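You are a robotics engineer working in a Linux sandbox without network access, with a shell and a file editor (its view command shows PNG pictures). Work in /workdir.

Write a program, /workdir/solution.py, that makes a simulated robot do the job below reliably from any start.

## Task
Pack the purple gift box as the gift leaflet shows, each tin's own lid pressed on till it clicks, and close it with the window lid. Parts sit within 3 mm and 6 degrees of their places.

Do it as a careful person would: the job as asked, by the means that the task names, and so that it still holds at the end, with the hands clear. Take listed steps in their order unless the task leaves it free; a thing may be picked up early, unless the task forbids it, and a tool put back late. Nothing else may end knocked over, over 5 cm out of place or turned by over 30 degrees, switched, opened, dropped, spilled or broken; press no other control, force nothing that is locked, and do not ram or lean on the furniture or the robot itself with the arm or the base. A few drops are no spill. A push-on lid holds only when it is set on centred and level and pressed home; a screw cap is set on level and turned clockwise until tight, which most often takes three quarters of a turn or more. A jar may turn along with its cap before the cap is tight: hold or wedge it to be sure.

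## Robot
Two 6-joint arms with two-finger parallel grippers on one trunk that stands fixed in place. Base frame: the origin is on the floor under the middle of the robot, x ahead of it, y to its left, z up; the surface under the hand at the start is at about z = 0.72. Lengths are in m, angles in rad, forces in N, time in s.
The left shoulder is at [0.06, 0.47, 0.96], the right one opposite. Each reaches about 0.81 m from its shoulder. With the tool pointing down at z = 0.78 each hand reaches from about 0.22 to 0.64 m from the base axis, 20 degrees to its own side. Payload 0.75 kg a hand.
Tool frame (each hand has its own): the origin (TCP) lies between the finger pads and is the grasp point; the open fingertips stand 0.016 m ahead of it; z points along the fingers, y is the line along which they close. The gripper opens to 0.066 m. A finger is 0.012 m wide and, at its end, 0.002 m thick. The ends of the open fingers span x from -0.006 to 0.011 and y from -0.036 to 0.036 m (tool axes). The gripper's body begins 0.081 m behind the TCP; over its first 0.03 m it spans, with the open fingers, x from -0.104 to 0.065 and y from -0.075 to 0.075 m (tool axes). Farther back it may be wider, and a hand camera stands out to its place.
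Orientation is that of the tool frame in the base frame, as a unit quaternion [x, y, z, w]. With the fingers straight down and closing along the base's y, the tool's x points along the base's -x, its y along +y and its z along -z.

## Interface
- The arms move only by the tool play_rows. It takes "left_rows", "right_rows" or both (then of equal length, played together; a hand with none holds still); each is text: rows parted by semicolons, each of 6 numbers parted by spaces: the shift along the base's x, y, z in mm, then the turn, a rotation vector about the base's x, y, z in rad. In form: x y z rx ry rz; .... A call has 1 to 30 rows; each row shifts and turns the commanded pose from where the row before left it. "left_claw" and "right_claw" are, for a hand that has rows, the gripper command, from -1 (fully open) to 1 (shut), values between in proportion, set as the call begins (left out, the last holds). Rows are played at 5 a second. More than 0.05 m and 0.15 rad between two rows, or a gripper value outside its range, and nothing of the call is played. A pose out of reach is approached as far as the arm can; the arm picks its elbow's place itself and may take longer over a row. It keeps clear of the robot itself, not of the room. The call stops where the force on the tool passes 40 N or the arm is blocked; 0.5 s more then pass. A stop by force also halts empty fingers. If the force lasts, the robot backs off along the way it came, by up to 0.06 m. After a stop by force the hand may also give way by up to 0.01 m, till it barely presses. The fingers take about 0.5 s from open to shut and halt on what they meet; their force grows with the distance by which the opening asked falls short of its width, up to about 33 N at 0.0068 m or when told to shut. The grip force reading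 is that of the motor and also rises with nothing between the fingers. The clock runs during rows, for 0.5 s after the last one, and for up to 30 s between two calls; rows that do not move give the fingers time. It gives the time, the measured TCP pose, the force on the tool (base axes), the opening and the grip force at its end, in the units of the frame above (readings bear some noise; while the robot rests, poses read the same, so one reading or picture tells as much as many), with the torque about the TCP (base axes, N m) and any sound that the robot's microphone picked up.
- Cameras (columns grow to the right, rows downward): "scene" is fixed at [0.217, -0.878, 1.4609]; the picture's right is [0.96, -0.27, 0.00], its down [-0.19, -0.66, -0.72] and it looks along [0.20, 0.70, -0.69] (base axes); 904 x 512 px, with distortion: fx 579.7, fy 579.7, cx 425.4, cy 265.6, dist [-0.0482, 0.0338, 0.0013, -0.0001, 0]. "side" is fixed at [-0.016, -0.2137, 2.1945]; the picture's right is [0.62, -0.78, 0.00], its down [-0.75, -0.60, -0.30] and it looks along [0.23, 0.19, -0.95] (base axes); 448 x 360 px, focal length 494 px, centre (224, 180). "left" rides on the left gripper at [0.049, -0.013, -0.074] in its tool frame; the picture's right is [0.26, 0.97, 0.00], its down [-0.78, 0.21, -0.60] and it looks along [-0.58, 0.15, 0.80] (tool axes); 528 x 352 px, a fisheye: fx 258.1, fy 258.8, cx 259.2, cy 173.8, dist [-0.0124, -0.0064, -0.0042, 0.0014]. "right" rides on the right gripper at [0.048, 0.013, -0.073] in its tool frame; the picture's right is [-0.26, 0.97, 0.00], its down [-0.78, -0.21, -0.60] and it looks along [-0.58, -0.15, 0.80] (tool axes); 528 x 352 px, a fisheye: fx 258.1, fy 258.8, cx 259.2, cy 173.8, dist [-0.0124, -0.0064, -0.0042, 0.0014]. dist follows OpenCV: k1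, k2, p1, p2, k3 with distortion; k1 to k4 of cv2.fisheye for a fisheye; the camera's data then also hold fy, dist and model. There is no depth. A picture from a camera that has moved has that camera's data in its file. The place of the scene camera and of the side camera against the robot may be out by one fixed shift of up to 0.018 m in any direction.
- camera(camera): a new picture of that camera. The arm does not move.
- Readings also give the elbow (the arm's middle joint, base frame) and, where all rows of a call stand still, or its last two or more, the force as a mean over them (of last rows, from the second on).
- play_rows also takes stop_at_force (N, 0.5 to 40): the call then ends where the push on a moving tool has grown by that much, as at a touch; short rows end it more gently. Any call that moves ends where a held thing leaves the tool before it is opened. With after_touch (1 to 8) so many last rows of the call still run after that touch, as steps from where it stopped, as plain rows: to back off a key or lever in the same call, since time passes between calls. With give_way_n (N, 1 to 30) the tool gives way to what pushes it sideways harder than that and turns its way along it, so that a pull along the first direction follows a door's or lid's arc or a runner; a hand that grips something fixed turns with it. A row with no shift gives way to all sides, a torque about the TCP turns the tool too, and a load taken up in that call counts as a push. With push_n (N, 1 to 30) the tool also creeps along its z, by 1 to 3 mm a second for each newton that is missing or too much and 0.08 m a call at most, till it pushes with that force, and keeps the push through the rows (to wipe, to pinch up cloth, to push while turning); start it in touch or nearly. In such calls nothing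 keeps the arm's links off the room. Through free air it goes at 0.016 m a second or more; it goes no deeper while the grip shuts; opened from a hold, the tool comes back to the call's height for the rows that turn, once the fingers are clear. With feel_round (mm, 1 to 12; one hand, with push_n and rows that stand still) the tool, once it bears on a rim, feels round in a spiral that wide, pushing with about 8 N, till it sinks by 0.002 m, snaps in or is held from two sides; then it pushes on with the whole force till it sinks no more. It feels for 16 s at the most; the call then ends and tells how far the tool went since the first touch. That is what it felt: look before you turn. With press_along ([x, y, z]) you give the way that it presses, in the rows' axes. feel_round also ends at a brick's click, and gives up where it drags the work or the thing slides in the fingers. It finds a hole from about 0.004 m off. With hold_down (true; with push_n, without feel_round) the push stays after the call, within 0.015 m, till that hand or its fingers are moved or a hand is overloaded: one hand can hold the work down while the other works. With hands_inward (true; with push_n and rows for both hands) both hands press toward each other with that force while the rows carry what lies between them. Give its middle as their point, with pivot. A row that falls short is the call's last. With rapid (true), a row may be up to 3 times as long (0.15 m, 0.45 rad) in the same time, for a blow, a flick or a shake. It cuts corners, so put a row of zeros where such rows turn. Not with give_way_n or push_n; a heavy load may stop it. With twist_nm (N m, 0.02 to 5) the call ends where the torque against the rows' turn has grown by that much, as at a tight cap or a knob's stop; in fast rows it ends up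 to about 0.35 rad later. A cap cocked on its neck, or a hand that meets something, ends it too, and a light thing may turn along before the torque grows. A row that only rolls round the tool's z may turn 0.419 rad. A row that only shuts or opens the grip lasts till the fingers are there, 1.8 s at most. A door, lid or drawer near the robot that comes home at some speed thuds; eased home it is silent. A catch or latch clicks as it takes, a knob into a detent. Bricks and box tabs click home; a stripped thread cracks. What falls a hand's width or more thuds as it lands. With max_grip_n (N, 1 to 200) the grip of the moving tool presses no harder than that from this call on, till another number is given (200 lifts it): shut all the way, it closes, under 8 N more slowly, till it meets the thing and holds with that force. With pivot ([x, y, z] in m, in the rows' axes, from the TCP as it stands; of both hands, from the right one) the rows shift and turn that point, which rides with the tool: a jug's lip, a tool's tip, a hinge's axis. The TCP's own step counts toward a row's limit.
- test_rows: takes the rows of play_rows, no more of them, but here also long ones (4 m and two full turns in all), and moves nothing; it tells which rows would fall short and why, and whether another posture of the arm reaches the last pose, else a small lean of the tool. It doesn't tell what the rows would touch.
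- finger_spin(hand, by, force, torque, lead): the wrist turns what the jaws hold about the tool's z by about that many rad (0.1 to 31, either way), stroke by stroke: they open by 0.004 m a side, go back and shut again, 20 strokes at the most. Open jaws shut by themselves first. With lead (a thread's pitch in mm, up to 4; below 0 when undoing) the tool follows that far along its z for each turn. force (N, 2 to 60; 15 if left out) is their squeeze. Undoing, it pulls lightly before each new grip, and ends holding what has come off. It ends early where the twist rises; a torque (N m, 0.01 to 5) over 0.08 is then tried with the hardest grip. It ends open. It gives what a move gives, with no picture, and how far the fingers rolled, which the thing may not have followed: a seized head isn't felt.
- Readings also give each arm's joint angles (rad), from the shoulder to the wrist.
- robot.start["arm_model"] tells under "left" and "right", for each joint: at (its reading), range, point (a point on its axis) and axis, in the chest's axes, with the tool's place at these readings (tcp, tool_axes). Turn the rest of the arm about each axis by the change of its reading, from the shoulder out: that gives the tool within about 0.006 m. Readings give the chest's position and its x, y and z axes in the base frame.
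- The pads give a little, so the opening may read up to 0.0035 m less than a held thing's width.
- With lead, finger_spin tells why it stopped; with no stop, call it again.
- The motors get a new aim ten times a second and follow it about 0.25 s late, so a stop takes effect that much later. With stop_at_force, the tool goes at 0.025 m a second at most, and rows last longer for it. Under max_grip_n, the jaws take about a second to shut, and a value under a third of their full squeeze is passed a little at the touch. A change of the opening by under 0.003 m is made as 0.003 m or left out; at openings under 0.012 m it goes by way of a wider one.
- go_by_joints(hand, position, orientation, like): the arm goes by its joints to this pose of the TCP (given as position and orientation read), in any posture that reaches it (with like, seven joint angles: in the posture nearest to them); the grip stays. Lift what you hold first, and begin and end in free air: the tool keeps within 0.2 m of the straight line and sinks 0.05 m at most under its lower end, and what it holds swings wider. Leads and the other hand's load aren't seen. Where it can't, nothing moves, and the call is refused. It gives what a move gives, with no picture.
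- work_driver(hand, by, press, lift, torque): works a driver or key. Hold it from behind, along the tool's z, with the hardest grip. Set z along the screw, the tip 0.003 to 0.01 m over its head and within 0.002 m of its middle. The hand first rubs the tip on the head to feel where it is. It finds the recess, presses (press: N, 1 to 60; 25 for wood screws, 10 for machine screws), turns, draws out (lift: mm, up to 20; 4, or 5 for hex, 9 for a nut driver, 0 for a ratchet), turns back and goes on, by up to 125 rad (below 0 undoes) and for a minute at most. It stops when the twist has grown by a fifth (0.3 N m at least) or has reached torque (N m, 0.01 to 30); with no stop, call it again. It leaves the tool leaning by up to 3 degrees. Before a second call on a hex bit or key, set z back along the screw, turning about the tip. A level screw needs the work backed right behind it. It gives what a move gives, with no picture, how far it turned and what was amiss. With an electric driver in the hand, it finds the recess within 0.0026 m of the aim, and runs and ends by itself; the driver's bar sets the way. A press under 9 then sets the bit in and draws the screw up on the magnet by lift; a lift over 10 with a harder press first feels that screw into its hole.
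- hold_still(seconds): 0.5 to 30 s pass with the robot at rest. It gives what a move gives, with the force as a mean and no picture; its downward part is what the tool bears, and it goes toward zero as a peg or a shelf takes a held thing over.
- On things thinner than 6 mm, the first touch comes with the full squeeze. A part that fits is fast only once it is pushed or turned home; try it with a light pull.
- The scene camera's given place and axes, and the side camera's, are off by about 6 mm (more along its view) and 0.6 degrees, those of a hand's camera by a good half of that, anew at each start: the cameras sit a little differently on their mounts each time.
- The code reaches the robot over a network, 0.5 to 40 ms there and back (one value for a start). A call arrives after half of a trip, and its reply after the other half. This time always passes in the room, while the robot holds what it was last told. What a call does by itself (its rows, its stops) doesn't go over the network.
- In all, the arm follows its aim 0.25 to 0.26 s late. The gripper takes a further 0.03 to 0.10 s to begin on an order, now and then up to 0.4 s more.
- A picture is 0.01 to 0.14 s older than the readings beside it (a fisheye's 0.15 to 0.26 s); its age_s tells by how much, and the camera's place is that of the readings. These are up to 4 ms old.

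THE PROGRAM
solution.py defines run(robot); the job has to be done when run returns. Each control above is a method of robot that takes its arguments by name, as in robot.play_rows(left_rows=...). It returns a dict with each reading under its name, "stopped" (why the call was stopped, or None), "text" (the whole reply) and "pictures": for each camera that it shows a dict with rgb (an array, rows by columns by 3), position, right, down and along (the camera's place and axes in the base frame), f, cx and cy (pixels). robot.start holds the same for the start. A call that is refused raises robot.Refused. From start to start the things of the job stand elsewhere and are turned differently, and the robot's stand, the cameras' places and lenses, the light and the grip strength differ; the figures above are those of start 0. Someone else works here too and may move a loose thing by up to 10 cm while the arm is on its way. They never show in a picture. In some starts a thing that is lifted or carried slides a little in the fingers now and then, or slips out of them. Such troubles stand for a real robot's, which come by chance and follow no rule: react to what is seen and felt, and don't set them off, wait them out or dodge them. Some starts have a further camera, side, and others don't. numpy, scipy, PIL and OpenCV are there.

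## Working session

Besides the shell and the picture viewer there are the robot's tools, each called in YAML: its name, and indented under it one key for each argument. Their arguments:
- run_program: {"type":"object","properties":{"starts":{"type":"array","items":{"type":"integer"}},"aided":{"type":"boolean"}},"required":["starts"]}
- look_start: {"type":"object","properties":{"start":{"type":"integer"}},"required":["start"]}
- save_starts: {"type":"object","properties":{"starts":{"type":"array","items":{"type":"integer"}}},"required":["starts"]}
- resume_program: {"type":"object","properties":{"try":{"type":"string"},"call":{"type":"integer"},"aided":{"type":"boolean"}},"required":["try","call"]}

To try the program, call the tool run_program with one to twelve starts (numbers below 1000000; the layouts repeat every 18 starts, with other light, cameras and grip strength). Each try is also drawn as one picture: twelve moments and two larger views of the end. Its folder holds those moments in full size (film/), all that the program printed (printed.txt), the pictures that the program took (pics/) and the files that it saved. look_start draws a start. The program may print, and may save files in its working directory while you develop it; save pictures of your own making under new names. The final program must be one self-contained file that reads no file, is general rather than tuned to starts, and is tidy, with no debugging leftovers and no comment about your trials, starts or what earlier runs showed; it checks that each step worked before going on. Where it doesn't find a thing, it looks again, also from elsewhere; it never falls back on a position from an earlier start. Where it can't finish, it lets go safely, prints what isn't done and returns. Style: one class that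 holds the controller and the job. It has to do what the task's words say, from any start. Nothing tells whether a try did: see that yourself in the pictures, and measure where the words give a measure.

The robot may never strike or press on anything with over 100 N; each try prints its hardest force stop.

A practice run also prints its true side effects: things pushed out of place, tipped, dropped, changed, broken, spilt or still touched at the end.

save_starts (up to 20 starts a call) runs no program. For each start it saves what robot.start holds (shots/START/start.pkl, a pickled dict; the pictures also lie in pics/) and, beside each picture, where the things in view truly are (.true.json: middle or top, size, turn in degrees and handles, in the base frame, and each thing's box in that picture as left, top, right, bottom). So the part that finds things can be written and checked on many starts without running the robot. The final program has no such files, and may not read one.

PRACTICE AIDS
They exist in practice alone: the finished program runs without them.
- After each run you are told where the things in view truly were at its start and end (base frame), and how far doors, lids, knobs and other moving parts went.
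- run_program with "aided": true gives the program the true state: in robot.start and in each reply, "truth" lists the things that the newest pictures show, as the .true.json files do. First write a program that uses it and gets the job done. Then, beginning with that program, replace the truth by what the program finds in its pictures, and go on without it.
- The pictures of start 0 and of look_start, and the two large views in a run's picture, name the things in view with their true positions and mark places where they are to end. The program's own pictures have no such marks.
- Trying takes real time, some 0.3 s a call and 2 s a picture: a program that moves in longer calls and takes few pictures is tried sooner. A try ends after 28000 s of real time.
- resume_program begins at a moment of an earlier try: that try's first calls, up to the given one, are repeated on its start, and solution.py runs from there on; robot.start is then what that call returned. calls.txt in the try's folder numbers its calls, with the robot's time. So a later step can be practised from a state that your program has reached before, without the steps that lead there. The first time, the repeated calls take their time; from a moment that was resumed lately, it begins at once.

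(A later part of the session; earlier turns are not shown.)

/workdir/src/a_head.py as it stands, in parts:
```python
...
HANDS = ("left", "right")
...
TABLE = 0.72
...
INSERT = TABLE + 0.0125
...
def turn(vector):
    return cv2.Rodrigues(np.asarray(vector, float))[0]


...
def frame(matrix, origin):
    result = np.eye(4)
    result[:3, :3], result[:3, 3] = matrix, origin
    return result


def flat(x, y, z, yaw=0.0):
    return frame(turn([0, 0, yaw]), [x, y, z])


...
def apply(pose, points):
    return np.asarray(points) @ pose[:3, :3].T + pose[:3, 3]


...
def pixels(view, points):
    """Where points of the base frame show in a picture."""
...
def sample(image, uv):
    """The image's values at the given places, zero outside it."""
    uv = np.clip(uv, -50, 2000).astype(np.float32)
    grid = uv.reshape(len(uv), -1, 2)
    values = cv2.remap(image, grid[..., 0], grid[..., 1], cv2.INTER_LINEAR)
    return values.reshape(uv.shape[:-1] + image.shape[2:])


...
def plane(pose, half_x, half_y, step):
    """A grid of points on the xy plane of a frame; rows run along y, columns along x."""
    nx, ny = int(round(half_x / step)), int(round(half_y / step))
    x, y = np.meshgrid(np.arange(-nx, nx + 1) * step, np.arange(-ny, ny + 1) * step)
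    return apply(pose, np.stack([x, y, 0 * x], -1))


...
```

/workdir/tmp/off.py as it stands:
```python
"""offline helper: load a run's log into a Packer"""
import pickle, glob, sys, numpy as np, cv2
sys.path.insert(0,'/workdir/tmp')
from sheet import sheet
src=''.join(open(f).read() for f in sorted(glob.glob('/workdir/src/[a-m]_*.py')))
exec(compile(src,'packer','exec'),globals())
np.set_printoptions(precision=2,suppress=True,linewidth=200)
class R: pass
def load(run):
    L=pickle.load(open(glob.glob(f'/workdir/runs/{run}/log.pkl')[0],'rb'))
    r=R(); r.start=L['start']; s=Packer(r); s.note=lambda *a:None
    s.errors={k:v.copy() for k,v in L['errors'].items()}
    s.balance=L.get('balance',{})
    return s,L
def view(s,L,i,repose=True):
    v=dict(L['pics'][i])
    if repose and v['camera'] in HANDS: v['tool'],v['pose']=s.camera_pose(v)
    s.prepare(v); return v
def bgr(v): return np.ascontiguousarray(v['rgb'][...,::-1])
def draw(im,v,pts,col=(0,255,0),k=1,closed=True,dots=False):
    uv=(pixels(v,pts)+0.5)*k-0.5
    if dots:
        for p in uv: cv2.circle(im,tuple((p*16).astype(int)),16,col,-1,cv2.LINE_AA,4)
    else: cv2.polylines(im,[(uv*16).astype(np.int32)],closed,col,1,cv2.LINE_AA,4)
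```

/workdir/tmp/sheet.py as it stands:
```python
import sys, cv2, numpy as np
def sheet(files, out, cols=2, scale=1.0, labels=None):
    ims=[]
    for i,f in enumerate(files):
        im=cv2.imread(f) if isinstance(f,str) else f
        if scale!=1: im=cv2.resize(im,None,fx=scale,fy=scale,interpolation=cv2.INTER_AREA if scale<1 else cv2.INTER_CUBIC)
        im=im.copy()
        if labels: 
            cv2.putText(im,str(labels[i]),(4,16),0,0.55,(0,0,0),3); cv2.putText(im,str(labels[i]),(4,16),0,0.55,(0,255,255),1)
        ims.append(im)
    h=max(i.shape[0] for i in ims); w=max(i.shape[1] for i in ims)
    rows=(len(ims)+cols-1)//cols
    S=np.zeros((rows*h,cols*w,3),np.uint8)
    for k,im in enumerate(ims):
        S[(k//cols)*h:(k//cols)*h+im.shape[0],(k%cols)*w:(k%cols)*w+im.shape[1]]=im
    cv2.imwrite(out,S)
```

View /workdir/tmp/a.png

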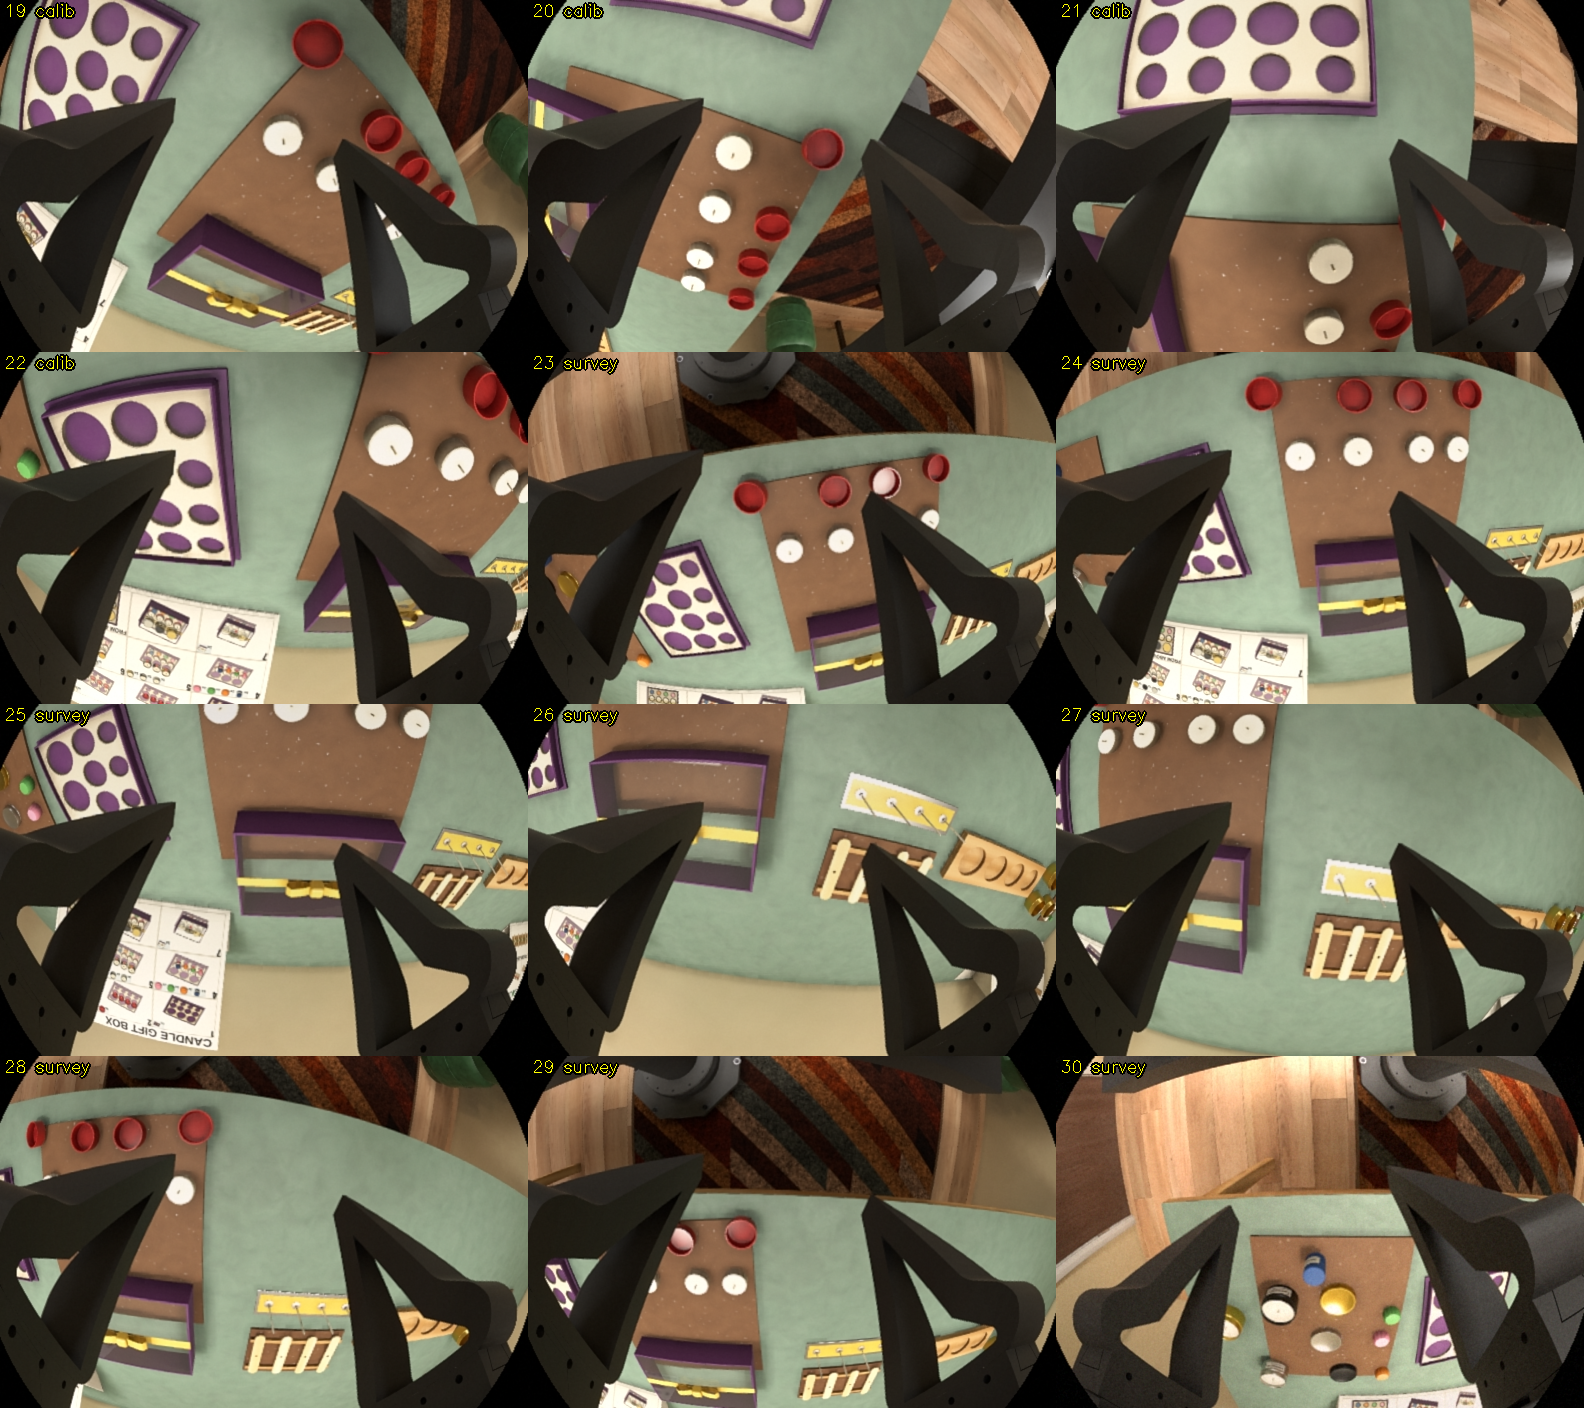

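run_program:
  starts: [4,9,11,15,20]
  aided: true

```text
start 4: the program ran to its end; ended at 109 s after 77 calls; force stops 0; side effects: none; picture: runs/016_start4/film.png
truly, at the start (base frame, m): purple gift box middle [0.483, -0.048, 0.73], turned -162.0 degrees; gold gift candle middle [0.474, -0.495, 0.739], turned 114.0 degrees; black gift candle middle [0.502, -0.384, 0.745], turned 82.0 degrees; silver gift candle middle [0.625, -0.44, 0.745], turned 13.0 degrees; red tea light cup middle [0.357, 0.384, 0.734], turned 158.0 degrees; tea light refill middle [0.438, 0.358, 0.74], turned 0.0 degrees; red tea light cup middle [0.369, 0.287, 0.734], turned 0.0 degrees; tea light refill middle [0.438, 0.287, 0.74], turned 0.0 degrees; red tea light cup middle [0.369, 0.216, 0.734], turned 0.0 degrees; tea light refill middle [0.438, 0.216, 0.74], turned 0.0 degrees; red tea light cup middle [0.345, 0.109, 0.733], turned 104.0 degrees; tea light refill middle [0.458, 0.13, 0.74], turned 51.0 degrees; pink wax melt middle [0.541, -0.225, 0.735], turned 0.0 degrees; green wax melt middle [0.473, -0.198, 0.735], turned -165.0 degrees; orange wax melt middle [0.709, -0.19, 0.73], turned 29.0 degrees; blue match tube middle [0.378, -0.319, 0.747], turned 88.0 degrees
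truly, at the end (base frame, m): purple gift box middle [0.483, -0.048, 0.73], turned -162.0 degrees; gold gift candle middle [0.474, -0.495, 0.739], turned 114.0 degrees; black gift candle middle [0.502, -0.384, 0.745], turned 82.0 degrees; silver gift candle middle [0.625, -0.44, 0.745], turned 13.0 degrees; red tea light cup middle [0.357, 0.384, 0.734], turned 158.0 degrees; tea light refill middle [0.438, 0.358, 0.74], turned 0.0 degrees; red tea light cup middle [0.369, 0.287, 0.734], turned 0.0 degrees; tea light refill middle [0.438, 0.287, 0.74], turned 0.0 degrees; red tea light cup middle [0.369, 0.216, 0.734], turned 0.0 degrees; tea light refill middle [0.438, 0.216, 0.74], turned 0.0 degrees; red tea light cup middle [0.345, 0.109, 0.733], turned 104.0 degrees; tea light refill middle [0.458, 0.13, 0.74], turned 51.0 degrees; pink wax melt middle [0.541, -0.225, 0.735], turned 0.0 degrees; green wax melt middle [0.473, -0.198, 0.735], turned -165.0 degrees; orange wax melt middle [0.709, -0.19, 0.73], turned 29.0 degrees; blue match tube middle [0.378, -0.319, 0.747], turned 88.0 degrees

start 9: the program ran to its end; ended at 111 s after 77 calls; force stops 0; side effects: none; picture: runs/016_start9/film.png
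truly, at the start (base frame, m): purple gift box middle [0.414, -0.091, 0.73], turned -6.0 degrees; gold gift candle middle [0.445, -0.498, 0.744], turned 111.0 degrees; black gift candle middle [0.359, -0.448, 0.745], turned -105.0 degrees; silver gift candle middle [0.58, -0.445, 0.745], turned -90.0 degrees; red tea light cup middle [0.294, 0.29, 0.734], turned -159.0 degrees; tea light refill middle [0.391, 0.302, 0.74], turned 0.0 degrees; red tea light cup middle [0.322, 0.231, 0.734], turned 0.0 degrees; tea light refill middle [0.391, 0.231, 0.74], turned 0.0 degrees; red tea light cup middle [0.315, 0.153, 0.734], turned -51.0 degrees; tea light refill middle [0.391, 0.16, 0.74], turned 0.0 degrees; red tea light cup middle [0.322, 0.089, 0.734], turned 0.0 degrees; tea light refill middle [0.435, 0.065, 0.74], turned -83.0 degrees; pink wax melt middle [0.451, -0.28, 0.735], turned -94.0 degrees; green wax melt middle [0.402, -0.275, 0.735], turned 0.0 degrees; orange wax melt middle [0.701, -0.401, 0.73], turned -6.0 degrees; blue match tube middle [0.352, -0.268, 0.747], turned -173.0 degrees
truly, at the end (base frame, m): purple gift box middle [0.414, -0.091, 0.73], turned -6.0 degrees; gold gift candle middle [0.445, -0.498, 0.744], turned 111.0 degrees; black gift candle middle [0.359, -0.448, 0.745], turned -105.0 degrees; silver gift candle middle [0.58, -0.445, 0.745], turned -90.0 degrees; red tea light cup middle [0.294, 0.29, 0.734], turned -159.0 degrees; tea light refill middle [0.391, 0.302, 0.74], turned 0.0 degrees; red tea light cup middle [0.322, 0.231, 0.734], turned 0.0 degrees; tea light refill middle [0.391, 0.231, 0.74], turned 0.0 degrees; red tea light cup middle [0.315, 0.153, 0.734], turned -51.0 degrees; tea light refill middle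 [0.391, 0.16, 0.74], turned 0.0 degrees; red tea light cup middle [0.322, 0.089, 0.734], turned 0.0 degrees; tea light refill middle [0.435, 0.065, 0.74], turned -83.0 degrees; pink wax melt middle [0.451, -0.28, 0.735], turned -94.0 degrees; green wax melt middle [0.402, -0.275, 0.735], turned 0.0 degrees; orange wax melt middle [0.701, -0.401, 0.73], turned -6.0 degrees; blue match tube middle [0.352, -0.268, 0.747], turned -173.0 degrees

start 11: the program ran to its end; ended at 111 s after 77 calls; force stops 0; side effects: none; picture: runs/016_start11/film.png
truly, at the start (base frame, m): purple gift box middle [0.554, -0.098, 0.73], turned -86.0 degrees; gold gift candle middle [0.523, -0.538, 0.739], turned 69.0 degrees; black gift candle middle [0.506, -0.445, 0.745], turned -90.0 degrees; silver gift candle middle [0.679, -0.477, 0.745], turned -174.0 degrees; red tea light cup middle [0.418, 0.321, 0.734], turned 0.0 degrees; tea light refill middle [0.482, 0.333, 0.74], turned -137.0 degrees; red tea light cup middle [0.418, 0.25, 0.734], turned 0.0 degrees; tea light refill middle [0.514, 0.24, 0.74], turned -21.0 degrees; red tea light cup middle [0.384, 0.168, 0.732], turned 148.0 degrees; tea light refill middle [0.487, 0.179, 0.74], turned 0.0 degrees; red tea light cup middle [0.389, 0.05, 0.728], turned 96.0 degrees; tea light refill middle [0.49, 0.085, 0.74], turned -52.0 degrees; pink wax melt middle [0.58, -0.268, 0.735], turned -7.0 degrees; green wax melt middle [0.527, -0.281, 0.735], turned 154.0 degrees; orange wax melt middle [0.694, -0.192, 0.73], turned -126.0 degrees; blue match tube middle [0.44, -0.424, 0.747], turned 97.0 degrees
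truly, at the end (base frame, m): purple gift box middle [0.554, -0.098, 0.73], turned -86.0 degrees; gold gift candle middle [0.523, -0.538, 0.739], turned 69.0 degrees; black gift candle middle [0.506, -0.445, 0.745], turned -90.0 degrees; silver gift candle middle [0.679, -0.477, 0.745], turned -174.0 degrees; red tea light cup middle [0.418, 0.321, 0.734], turned 0.0 degrees; tea light refill middle [0.482, 0.333, 0.74], turned -137.0 degrees; red tea light cup middle [0.418, 0.25, 0.734], turned 0.0 degrees; tea light refill middle [0.514, 0.24, 0.74], turned -21.0 degrees; red tea light cup middle [0.384, 0.168, 0.732], turned 148.0 degrees; tea light refill middle [0.487, 0.179, 0.74], turned 0.0 degrees; red tea light cup middle [0.389, 0.05, 0.728], turned 96.0 degrees; tea light refill middle [0.49, 0.085, 0.74], turned -52.0 degrees; pink wax melt middle [0.58, -0.268, 0.735], turned -7.0 degrees; green wax melt middle [0.527, -0.281, 0.735], turned 154.0 degrees; orange wax melt middle [0.694, -0.192, 0.73], turned -126.0 degrees; blue match tube middle [0.44, -0.424, 0.747], turned 97.0 degrees

start 15: the program ran to its end; ended at 112 s after 77 calls; force stops 0; side effects: none; picture: runs/016_start15/film.png
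truly, at the start (base frame, m): purple gift box middle [0.442, -0.105, 0.73], turned -174.0 degrees; gold gift candle middle [0.475, -0.49, 0.745], turned -151.0 degrees; black gift candle middle [0.351, -0.52, 0.739], turned 143.0 degrees; silver gift candle middle [0.563, -0.461, 0.745], turned -94.0 degrees; red tea light cup middle [0.288, 0.329, 0.733], turned 141.0 degrees; tea light refill middle [0.391, 0.302, 0.74], turned 0.0 degrees; red tea light cup middle [0.314, 0.252, 0.734], turned -165.0 degrees; tea light refill middle [0.454, 0.149, 0.74], turned -62.0 degrees; red tea light cup middle [0.282, 0.158, 0.732], turned -139.0 degrees; tea light refill middle [0.391, 0.16, 0.74], turned 0.0 degrees; red tea light cup middle [0.36, 0.072, 0.734], turned 42.0 degrees; tea light refill middle [0.461, 0.048, 0.737], turned 68.0 degrees; pink wax melt middle [0.443, -0.283, 0.735], turned 148.0 degrees; green wax melt middle [0.387, -0.245, 0.734], turned 167.0 degrees; orange wax melt middle [0.543, -0.306, 0.735], turned -41.0 degrees; blue match tube middle [0.328, -0.27, 0.747], turned -7.0 degrees
truly, at the end (base frame, m): purple gift box middle [0.442, -0.105, 0.73], turned -174.0 degrees; gold gift candle middle [0.475, -0.49, 0.745], turned -151.0 degrees; black gift candle middle [0.351, -0.52, 0.739], turned 143.0 degrees; silver gift candle middle [0.563, -0.461, 0.745], turned -94.0 degrees; red tea light cup middle [0.288, 0.329, 0.733], turned 141.0 degrees; tea light refill middle [0.391, 0.302, 0.74], turned 0.0 degrees; red tea light cup middle [0.314, 0.252, 0.734], turned -165.0 degrees; tea light refill middle [0.454, 0.149, 0.74], turned -62.0 degrees; red tea light cup middle [0.282, 0.158, 0.732], turned -139.0 degrees; tea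 light refill middle [0.391, 0.16, 0.74], turned 0.0 degrees; red tea light cup middle [0.36, 0.072, 0.734], turned 42.0 degrees; tea light refill middle [0.461, 0.048, 0.737], turned 68.0 degrees; pink wax melt middle [0.443, -0.283, 0.735], turned 148.0 degrees; green wax melt middle [0.387, -0.245, 0.734], turned 167.0 degrees; orange wax melt middle [0.543, -0.306, 0.735], turned -41.0 degrees; blue match tube middle [0.328, -0.27, 0.747], turned -7.0 degrees

start 20: the program ran to its end; ended at 113 s after 77 calls; force stops 0; side effects: none; picture: runs/016_start20/film.png
truly, at the start (base frame, m): purple gift box middle [0.428, -0.005, 0.73], turned 170.0 degrees; gold gift candle middle [0.36, -0.364, 0.745], turned 177.0 degrees; black gift candle middle [0.476, -0.444, 0.739], turned -65.0 degrees; silver gift candle middle [0.611, -0.395, 0.744], turned -34.0 degrees; red tea light cup middle [0.322, 0.402, 0.734], turned 0.0 degrees; tea light refill middle [0.391, 0.401, 0.74], turned 0.0 degrees; red tea light cup middle [0.322, 0.331, 0.734], turned 0.0 degrees; tea light refill middle [0.391, 0.33, 0.74], turned 0.0 degrees; red tea light cup middle [0.322, 0.26, 0.734], turned 0.0 degrees; tea light refill middle [0.391, 0.259, 0.74], turned 0.0 degrees; red tea light cup middle [0.309, 0.175, 0.734], turned 40.0 degrees; tea light refill middle [0.411, 0.187, 0.74], turned -121.0 degrees; pink wax melt middle [0.514, -0.334, 0.735], turned -35.0 degrees; green wax melt middle [0.389, -0.152, 0.735], turned -54.0 degrees; orange wax melt middle [0.541, -0.169, 0.735], turned -126.0 degrees; blue match tube middle [0.325, -0.3, 0.747], turned 24.0 degrees
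truly, at the end (base frame, m): purple gift box middle [0.428, -0.005, 0.73], turned 170.0 degrees; gold gift candle middle [0.36, -0.364, 0.745], turned 177.0 degrees; black gift candle middle [0.476, -0.444, 0.739], turned -65.0 degrees; silver gift candle middle [0.611, -0.395, 0.744], turned -34.0 degrees; red tea light cup middle [0.322, 0.402, 0.734], turned 0.0 degrees; tea light refill middle [0.391, 0.401, 0.74], turned 0.0 degrees; red tea light cup middle [0.322, 0.331, 0.734], turned 0.0 degrees; tea light refill middle [0.391, 0.33, 0.74], turned 0.0 degrees; red tea light cup middle [0.322, 0.26, 0.734], turned 0.0 degrees; tea light refill middle [0.391, 0.259, 0.74], turned 0.0 degrees; red tea light cup middle [0.309, 0.175, 0.734], turned 40.0 degrees; tea light refill middle [0.411, 0.187, 0.74], turned -121.0 degrees; pink wax melt middle [0.514, -0.334, 0.735], turned -35.0 degrees; green wax melt middle [0.389, -0.152, 0.735], turned -54.0 degrees; orange wax melt middle [0.541, -0.169, 0.735], turned -126.0 degrees; blue match tube middle [0.325, -0.3, 0.747], turned 24.0 degrees
```

```bash
cd /workdir; grep -h -E "sight|surprise" runs/016*/log.txt | awk '/surprise/{printf "%s ",$3} END{print ""}'; grep -h "sight" runs/016*/log.txt | awk '{printf "%s ",$5} END{print ""}'; cat > tmp/d4.py <<'E'
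from off import *
RUNS=['015_start1','015_start7','015_start13','016_start4','016_start9','016_start11','016_start15','016_start20']
KEY={'cup':'cup','refill':'refill','melt':'melt','tube':'tube','candle':'tin'}
kind_of=lambda n:[KEY[k] for k in KEY if k in n][0]
def truths(L):
    T={}
    for p in L['pics']:
        for t in p['truth'] or []: T[(t['name'],tuple(t['centre']))]=t
    return list(T.values())
if __name__=='__main__':
  ims=[]
  for run in RUNS:
    s,L=load(run); V=[view(s,L,i) for i,p in enumerate(L['pics']) if p['tag']=='survey']
    step=.0016; grid=plane(flat(0.48,0,TABLE+0.02,-np.pi/2)@frame(turn([np.pi,0,0]),[0,0,0]),0.6,0.3,step)
    acc=np.zeros(grid.shape); best=np.zeros(grid.shape[:2])
    for v in V:
        uv=pixels(v,grid); d=grid-v['pose'][:3,3]; w=-d[...,2]/np.linalg.norm(d,axis=-1)*sample(v['free'],uv); u=w>best; acc[u]=sample(v['smooth'],uv)[u]; best[u]=w[u]
    ims.append(np.clip(acc[...,::-1],0,255).astype(np.uint8))
    B=s_box=flat(*L['places'][-1][:2],INSERT,L['places'][-1][2])
    for cam in HANDS:
        cs=[]
        for i,p in enumerate(L['pics']):
            if p['tag']=='calib' and p['camera']==cam:
                v=view(s,L,i); uv=pixels(v,apply(B,[[x,y,0] for x in(-.051,0,.051) for y in (-.035,)]+[[-.035,.015,0],[.035,.015,0]])); c=sample(v['smooth'],uv)[sample(v['free'],uv)>0]; cs+=list(c)
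        cs=np.array(cs); print(run,cam,'cream g',np.percentile(cs[:,1],[10,50,90]).round(),'r/g',np.percentile(cs[:,0]/cs[:,1],[5,50,95]),'b/g',np.percentile(cs[:,2]/cs[:,1],[5,50,95]),s.balance[cam])
  sheet(ims,'a.png',2,labels=RUNS)
E
cd tmp; python3 d4.py
```

```text
10 9 14 14 11 7 8 17 6 2 8 7 17 15 7 9 14 33 5 43 7 2 5 3 17 6 6 2 13 14 13 13 7 4 6 26 12 18 11 57 4 5 5 1 16 30 9 6 5 5 4 3 5 11 3 1 6 1 11 1 4 16 11 7 2 4 7 4 30 4 7 8 4 5 5 6 18 2 12 10 1 5 9 1 3 3 7 4 2 4 18 4 8 5 3 2 4 35 2 5 
0.53 0.59 0.61 0.58 0.60 0.62 0.61 0.64 0.62 0.57 0.64 0.44 0.63 0.62 0.69 0.59 0.40 0.29 0.43 0.52 0.66 0.66 0.62 0.63 0.68 0.58 0.60 0.65 0.64 0.63 0.62 0.53 0.56 0.68 0.65 0.65 0.54 0.55 0.46 0.73 0.69 0.64 0.62 0.58 0.65 0.64 0.66 0.62 0.68 0.66 0.63 0.66 0.61 0.73 0.60 0.73 0.67 0.70 0.64 0.68 0.64 0.58 0.69 0.64 0.63 0.56 0.70 0.59 0.67 0.60 0.65 0.65 0.67 0.62 0.68 0.62 0.68 0.64 0.58 0.52 0.56 0.70 0.62 0.66 0.60 0.63 0.61 0.66 0.64 0.63 0.66 0.65 0.61 0.64 0.66 0.67 0.49 0.71 0.63 0.68 0.50 0.52 0.61 0.58 0.69 
015_start1 left cream g [163. 218. 236.] r/g [1.04 1.07 1.1 ] b/g [0.81 0.85 0.89] [1.03 1.   0.99]
015_start1 right cream g [204. 250. 254.] r/g [0.97 0.99 1.09] b/g [0.82 0.94 1.01] [0.97 1.   1.01]
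015_start7 left cream g [230. 241. 255.] r/g [0.99 1.02 1.04] b/g [0.9  0.91 0.94] [0.99 1.   1.02]
015_start7 right cream g [252. 254. 255.] r/g [0.95 0.96 0.97] b/g [0.86 1.03 1.03] [0.96 1.   1.03]
015_start13 left cream g [197. 223. 244.] r/g [0.99 1.04 1.09] b/g [0.83 0.87 0.9 ] [0.98 1.   1.03]
015_start13 right cream g [210. 249. 255.] r/g [1.   1.02 1.09] b/g [0.83 0.94 1.  ] [1.02 1.   1.  ]
016_start4 left cream g [202. 218. 244.] r/g [1.03 1.05 1.08] b/g [0.83 0.88 0.9 ] [1.01 1.   0.97]
016_start4 right cream g [189. 240. 250.] r/g [0.96 1.01 1.09] b/g [0.83 0.92 0.95] [0.95 1.   1.02]
016_start9 left cream g [212. 236. 253.] r/g [0.97 1.04 1.09] b/g [0.84 0.85 0.87] [0.97 1.   1.01]
016_start9 right cream g [195. 239. 252.] r/g [0.97 0.99 1.07] b/g [0.82 0.9  0.93] [0.97 1.   1.02]
016_start11 left cream g [216. 240. 248.] r/g [1.   1.01 1.01] b/g [0.9  0.91 0.93] [0.99 1.   1.  ]
016_start11 right cream g [208. 229. 239.] r/g [0.99 0.99 1.06] b/g [0.84 0.96 1.  ] [0.95 1.   1.02]
016_start15 left cream g [222. 245. 254.] r/g [1.01 1.03 1.06] b/g [0.85 0.89 0.92] [1.01 1.   1.02]
016_start15 right cream g [230. 254. 255.] r/g [1.   1.   1.08] b/g [0.83 1.   1.01] [1. 1. 1.]
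016_start20 left cream g [186. 237. 254.] r/g [0.98 1.03 1.09] b/g [0.82 0.88 0.91] [0.98 1.   1.  ]
016_start20 right cream g [242. 254. 255.] r/g [1.   1.01 1.06] b/g [0.84 0.98 0.99] [1.01 1.   0.98]
```

View /workdir/tmp/a.png

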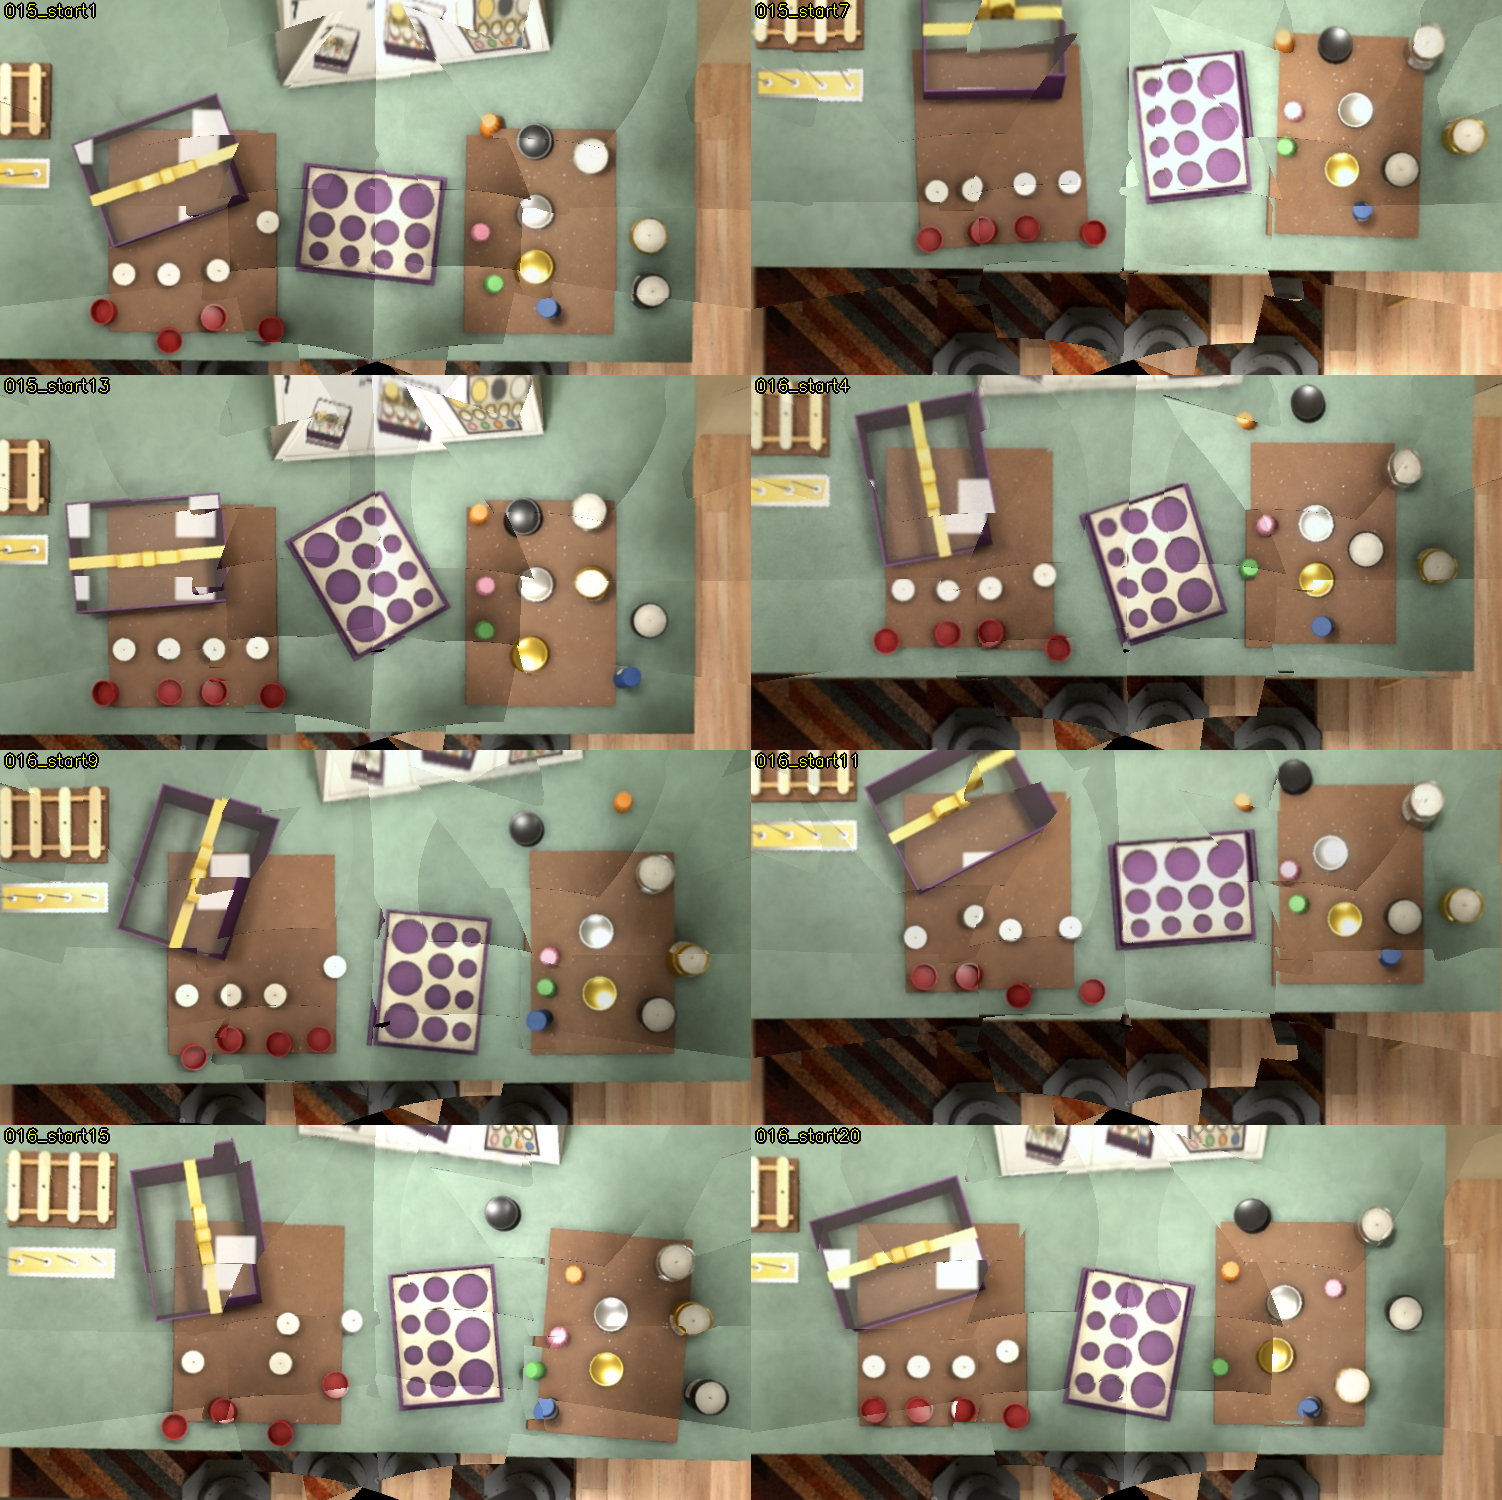

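```bash
cd /workdir && ls && cat build.sh && cat src/a_head.py
```

```text
__pycache__
build.sh
pics
runs
shots
solution.py
src
start0
tmp
#!/bin/bash
cd /workdir; cat src/[a-m]_*.py src/z_dev.py src/$1.py > solution.py; python3 -m py_compile solution.py
"""Packs the candle gift box as its leaflet shows and closes it with the window lid."""
from collections import namedtuple

import cv2
import numpy as np
from scipy.spatial.transform import Rotation

HANDS = ("left", "right")
UP = np.array([0.0, 0.0, 1.0])
TABLE = 0.72
MAT = 0.006
TIP = 0.016
OPEN = 0.066
CRUISE = TABLE + 0.12
TABLE_COLOUR = np.array([0.89, 1.0, 0.86])

# The box, in its own frame: x along the rows, y toward the tins, z = 0 on top of the insert.
INSERT = TABLE + 0.0125
FLOOR = -0.0075
POCKETS = np.array([[x, 0.0442, 0.0287] for x in (-0.069, 0.0, 0.069)]
                   + [[x, -0.0118, 0.0212] for x in (-0.0765, -0.0255, 0.0255, 0.0765)]
                   + [[x, -0.0557, 0.0156] for x in (-0.0765, -0.0255, 0.0255, 0.0765)])
CARD, WALL, FLANGE = (0.1039, 0.0789, 0.002), (0.1063, 0.0813, 0.0072), (0.1129, 0.0879, -0.0072)

# The window lid, from the middle of its window: half length, half width, depth; half the ribbon's width.
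COVER, RIBBON = (0.1107, 0.0858, 0.053), 0.0092

# Round parts: greatest radius, height, how high the fingertips take them, the grip (N), and
# the circles that show as edges (height, radius, 1 if seen from outside or -1 if through the mouth).
Shape = namedtuple("Shape", "radius height tips grip edges")
SHAPES = {
    "cup": Shape(0.0205, 0.017, 0.0075, 14, [(0.017, 0.0202, 0), (0.017, 0.0189, 0), (0.0015, 0.0202, 1)]),
    "refill": Shape(0.018, 0.0175, 0.008, 14, [(0.0175, 0.0177, 0), (0.002, 0.0178, 1)]),
    "melt": Shape(0.015, 0.019, 0.006, 14, [(0.019, 0.0121, 0), (0.013, 0.0149, 1)]),
    "tube": Shape(0.015, 0.042, 0.017, 16, [(0.042, 0.0145, 0), (0.03, 0.015, 1), (0.012, 0.015, 1), (0.001, 0.0149, 1)]),
    "tin": Shape(0.028, 0.039, 0.019, 25, [(0.039, 0.026, 0), (0.031, 0.0253, -1), (0.027, 0.0282, 1)]),
    "lid": Shape(0.0285, 0.012, 0.004, 20, [(0.012, 0.0273, 0), (0.001, 0.0283, 1)]),
}

# Half the width of each joint's friction band (rad).
FRICTION = np.array([0.003, 0.019, 0.0065, 0.002, 0.004, 0.004])

# A finger's outline as its camera sees it, from the middle of its pad (tool axes).
FINGER = np.array([[0.0075, -0.0003, 0.0165], [0.0075, 0.0025, 0.0165], [0.015, 0.026, -0.031], [0.03, 0.036, -0.04],
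                   [0.035, 0.06, -0.075], [0.0, 0.0, -0.075], [-0.014, -0.0003, -0.045], [-0.006, -0.0003, 0.0165]])


def turn(vector):
    return cv2.Rodrigues(np.asarray(vector, float))[0]


def turn_of(matrix):
    return Rotation.from_matrix(matrix).as_rotvec()


def frame(matrix, origin):
    result = np.eye(4)
    result[:3, :3], result[:3, 3] = matrix, origin
    return result


def flat(x, y, z, yaw=0.0):
    return frame(turn([0, 0, yaw]), [x, y, z])


def inverse(pose):
    return frame(pose[:3, :3].T, -pose[:3, :3].T @ pose[:3, 3])


def apply(pose, points):
    return np.asarray(points) @ pose[:3, :3].T + pose[:3, 3]


def nudged(pose, step):
    """The pose shifted and turned about its own origin, along the base's axes."""
    return frame(turn(step[3:]) @ pose[:3, :3], pose[:3, 3] + step[:3])


def lifted(pose, height):
    return frame(pose[:3, :3], pose[:3, 3] + height * UP)


def tilt_of(pose):
    return np.arccos(np.clip(pose[2, 2], -1, 1))


def difference(a, b):
    return np.r_[a[:3, 3] - b[:3, 3], turn_of(a[:3, :3] @ b[:3, :3].T)]


def yaw_of(pose):
    return np.arctan2(pose[1, 0], pose[0, 0])


def wrap(angle, period=2 * np.pi):
    return (angle + period / 2) % period - period / 2


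def skew(v):
    return np.array([[0, -v[2], v[1]], [v[2], 0, -v[0]], [-v[1], v[0], 0]])


def attitude(yaw, lean):
    """Tool axes with level jaws, the fingers leaning from straight down toward the given yaw."""
    cy, sy, cl, sl = np.cos(yaw), np.sin(yaw), np.cos(lean), np.sin(lean)
    return np.array([[-cy * cl, -sy, cy * sl], [-sy * cl, cy, sy * sl], [-sl, 0, -cl]])


def firmness(spread, axes=np.eye(3), lever=np.zeros(3)):
    """Weight of a belief in a pose whose spreads hold along the given axes, at a point off its origin."""
    change = np.block([[axes.T, -axes.T @ skew(lever)], [np.zeros((3, 3)), axes.T]])
    return change.T @ np.diag(np.asarray(spread, float) ** -2) @ change


def ring(count):
    angles = np.arange(count) * 2 * np.pi / count
    return np.c_[np.cos(angles), np.sin(angles), np.zeros(count)]


def polygon(corners, count=6):
    """Points along the sides of a closed figure."""
    return np.concatenate([np.linspace(a, b, count, endpoint=False) for a, b in zip(corners, np.roll(corners, -1, 0))])


def rectangle(half_x, half_y, z=0.0, count=24):
    """Points along a rectangle's sides, short of its corners, and the outward direction at each."""
    outward = np.repeat(ring(4).round(), count, axis=0)
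    along = np.cross(UP, outward) * np.tile(np.linspace(-0.95, 0.95, count), 4)[:, None]
    return (outward + along) * [half_x, half_y, 0] + z * UP, outward


def pixels(view, points):
    """Where points of the base frame show in a picture."""
    p = apply(inverse(view["pose"]), points)
    x, y, z = p[..., 0], p[..., 1], p[..., 2]
    k = view.get("dist", np.zeros(5))
    if view.get("model") == "fisheye":
        r = np.hypot(x, y) + 1e-12
        t = np.arctan2(r, z)
        t2 = np.minimum(t * t, 2.0)
        s = t * (1 + t2 * (k[0] + t2 * (k[1] + t2 * (k[2] + t2 * k[3])))) / r
        a, b = x * s, y * s
    else:
        x, y = x / np.maximum(z, 1e-3), y / np.maximum(z, 1e-3)
        r2 = np.minimum(x * x + y * y, 1.5)
        s = 1 + r2 * (k[0] + r2 * (k[1] + r2 * k[4]))
        a = x * s + 2 * k[2] * x * y + k[3] * (r2 + 2 * x * x)
        b = y * s + k[2] * (r2 + 2 * y * y) + 2 * k[3] * x * y
    return np.stack([view["f"] * a + view["cx"], view.get("fy", view["f"]) * b + view["cy"]], -1)


def sample(image, uv):
    """The image's values at the given places, zero outside it."""
    uv = np.clip(uv, -50, 2000).astype(np.float32)
    grid = uv.reshape(len(uv), -1, 2)
    values = cv2.remap(image, grid[..., 0], grid[..., 1], cv2.INTER_LINEAR)
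    return values.reshape(uv.shape[:-1] + image.shape[2:])


def blank(mask, outline, margin=3):
    corners = [np.round(np.clip(outline, -2000, 2000)).astype(np.int32)]
    cv2.fillPoly(mask, corners, 0)
    cv2.polylines(mask, corners, True, 0, 2 * margin)


def plane(pose, half_x, half_y, step):
    """A grid of points on the xy plane of a frame; rows run along y, columns along x."""
    nx, ny = int(round(half_x / step)), int(round(half_y / step))
    x, y = np.meshgrid(np.arange(-nx, nx + 1) * step, np.arange(-ny, ny + 1) * step)
    return apply(pose, np.stack([x, y, 0 * x], -1))


class Packer:
    def __init__(self, robot):
        self.robot = robot
        self.reading = robot.start
        self.links, self.command, self.aim, self.bias, self.heading = {}, {}, {}, {}, {}
        self.errors = {hand: np.zeros(12) for hand in HANDS}
        self.sightings = []
        self.places = []
        self.covariance = None
        self.balance = {}
        self.box = None
        self.parts = []
        for hand in HANDS:
            self.read_links(hand)
            self.adopt_command(hand)
```

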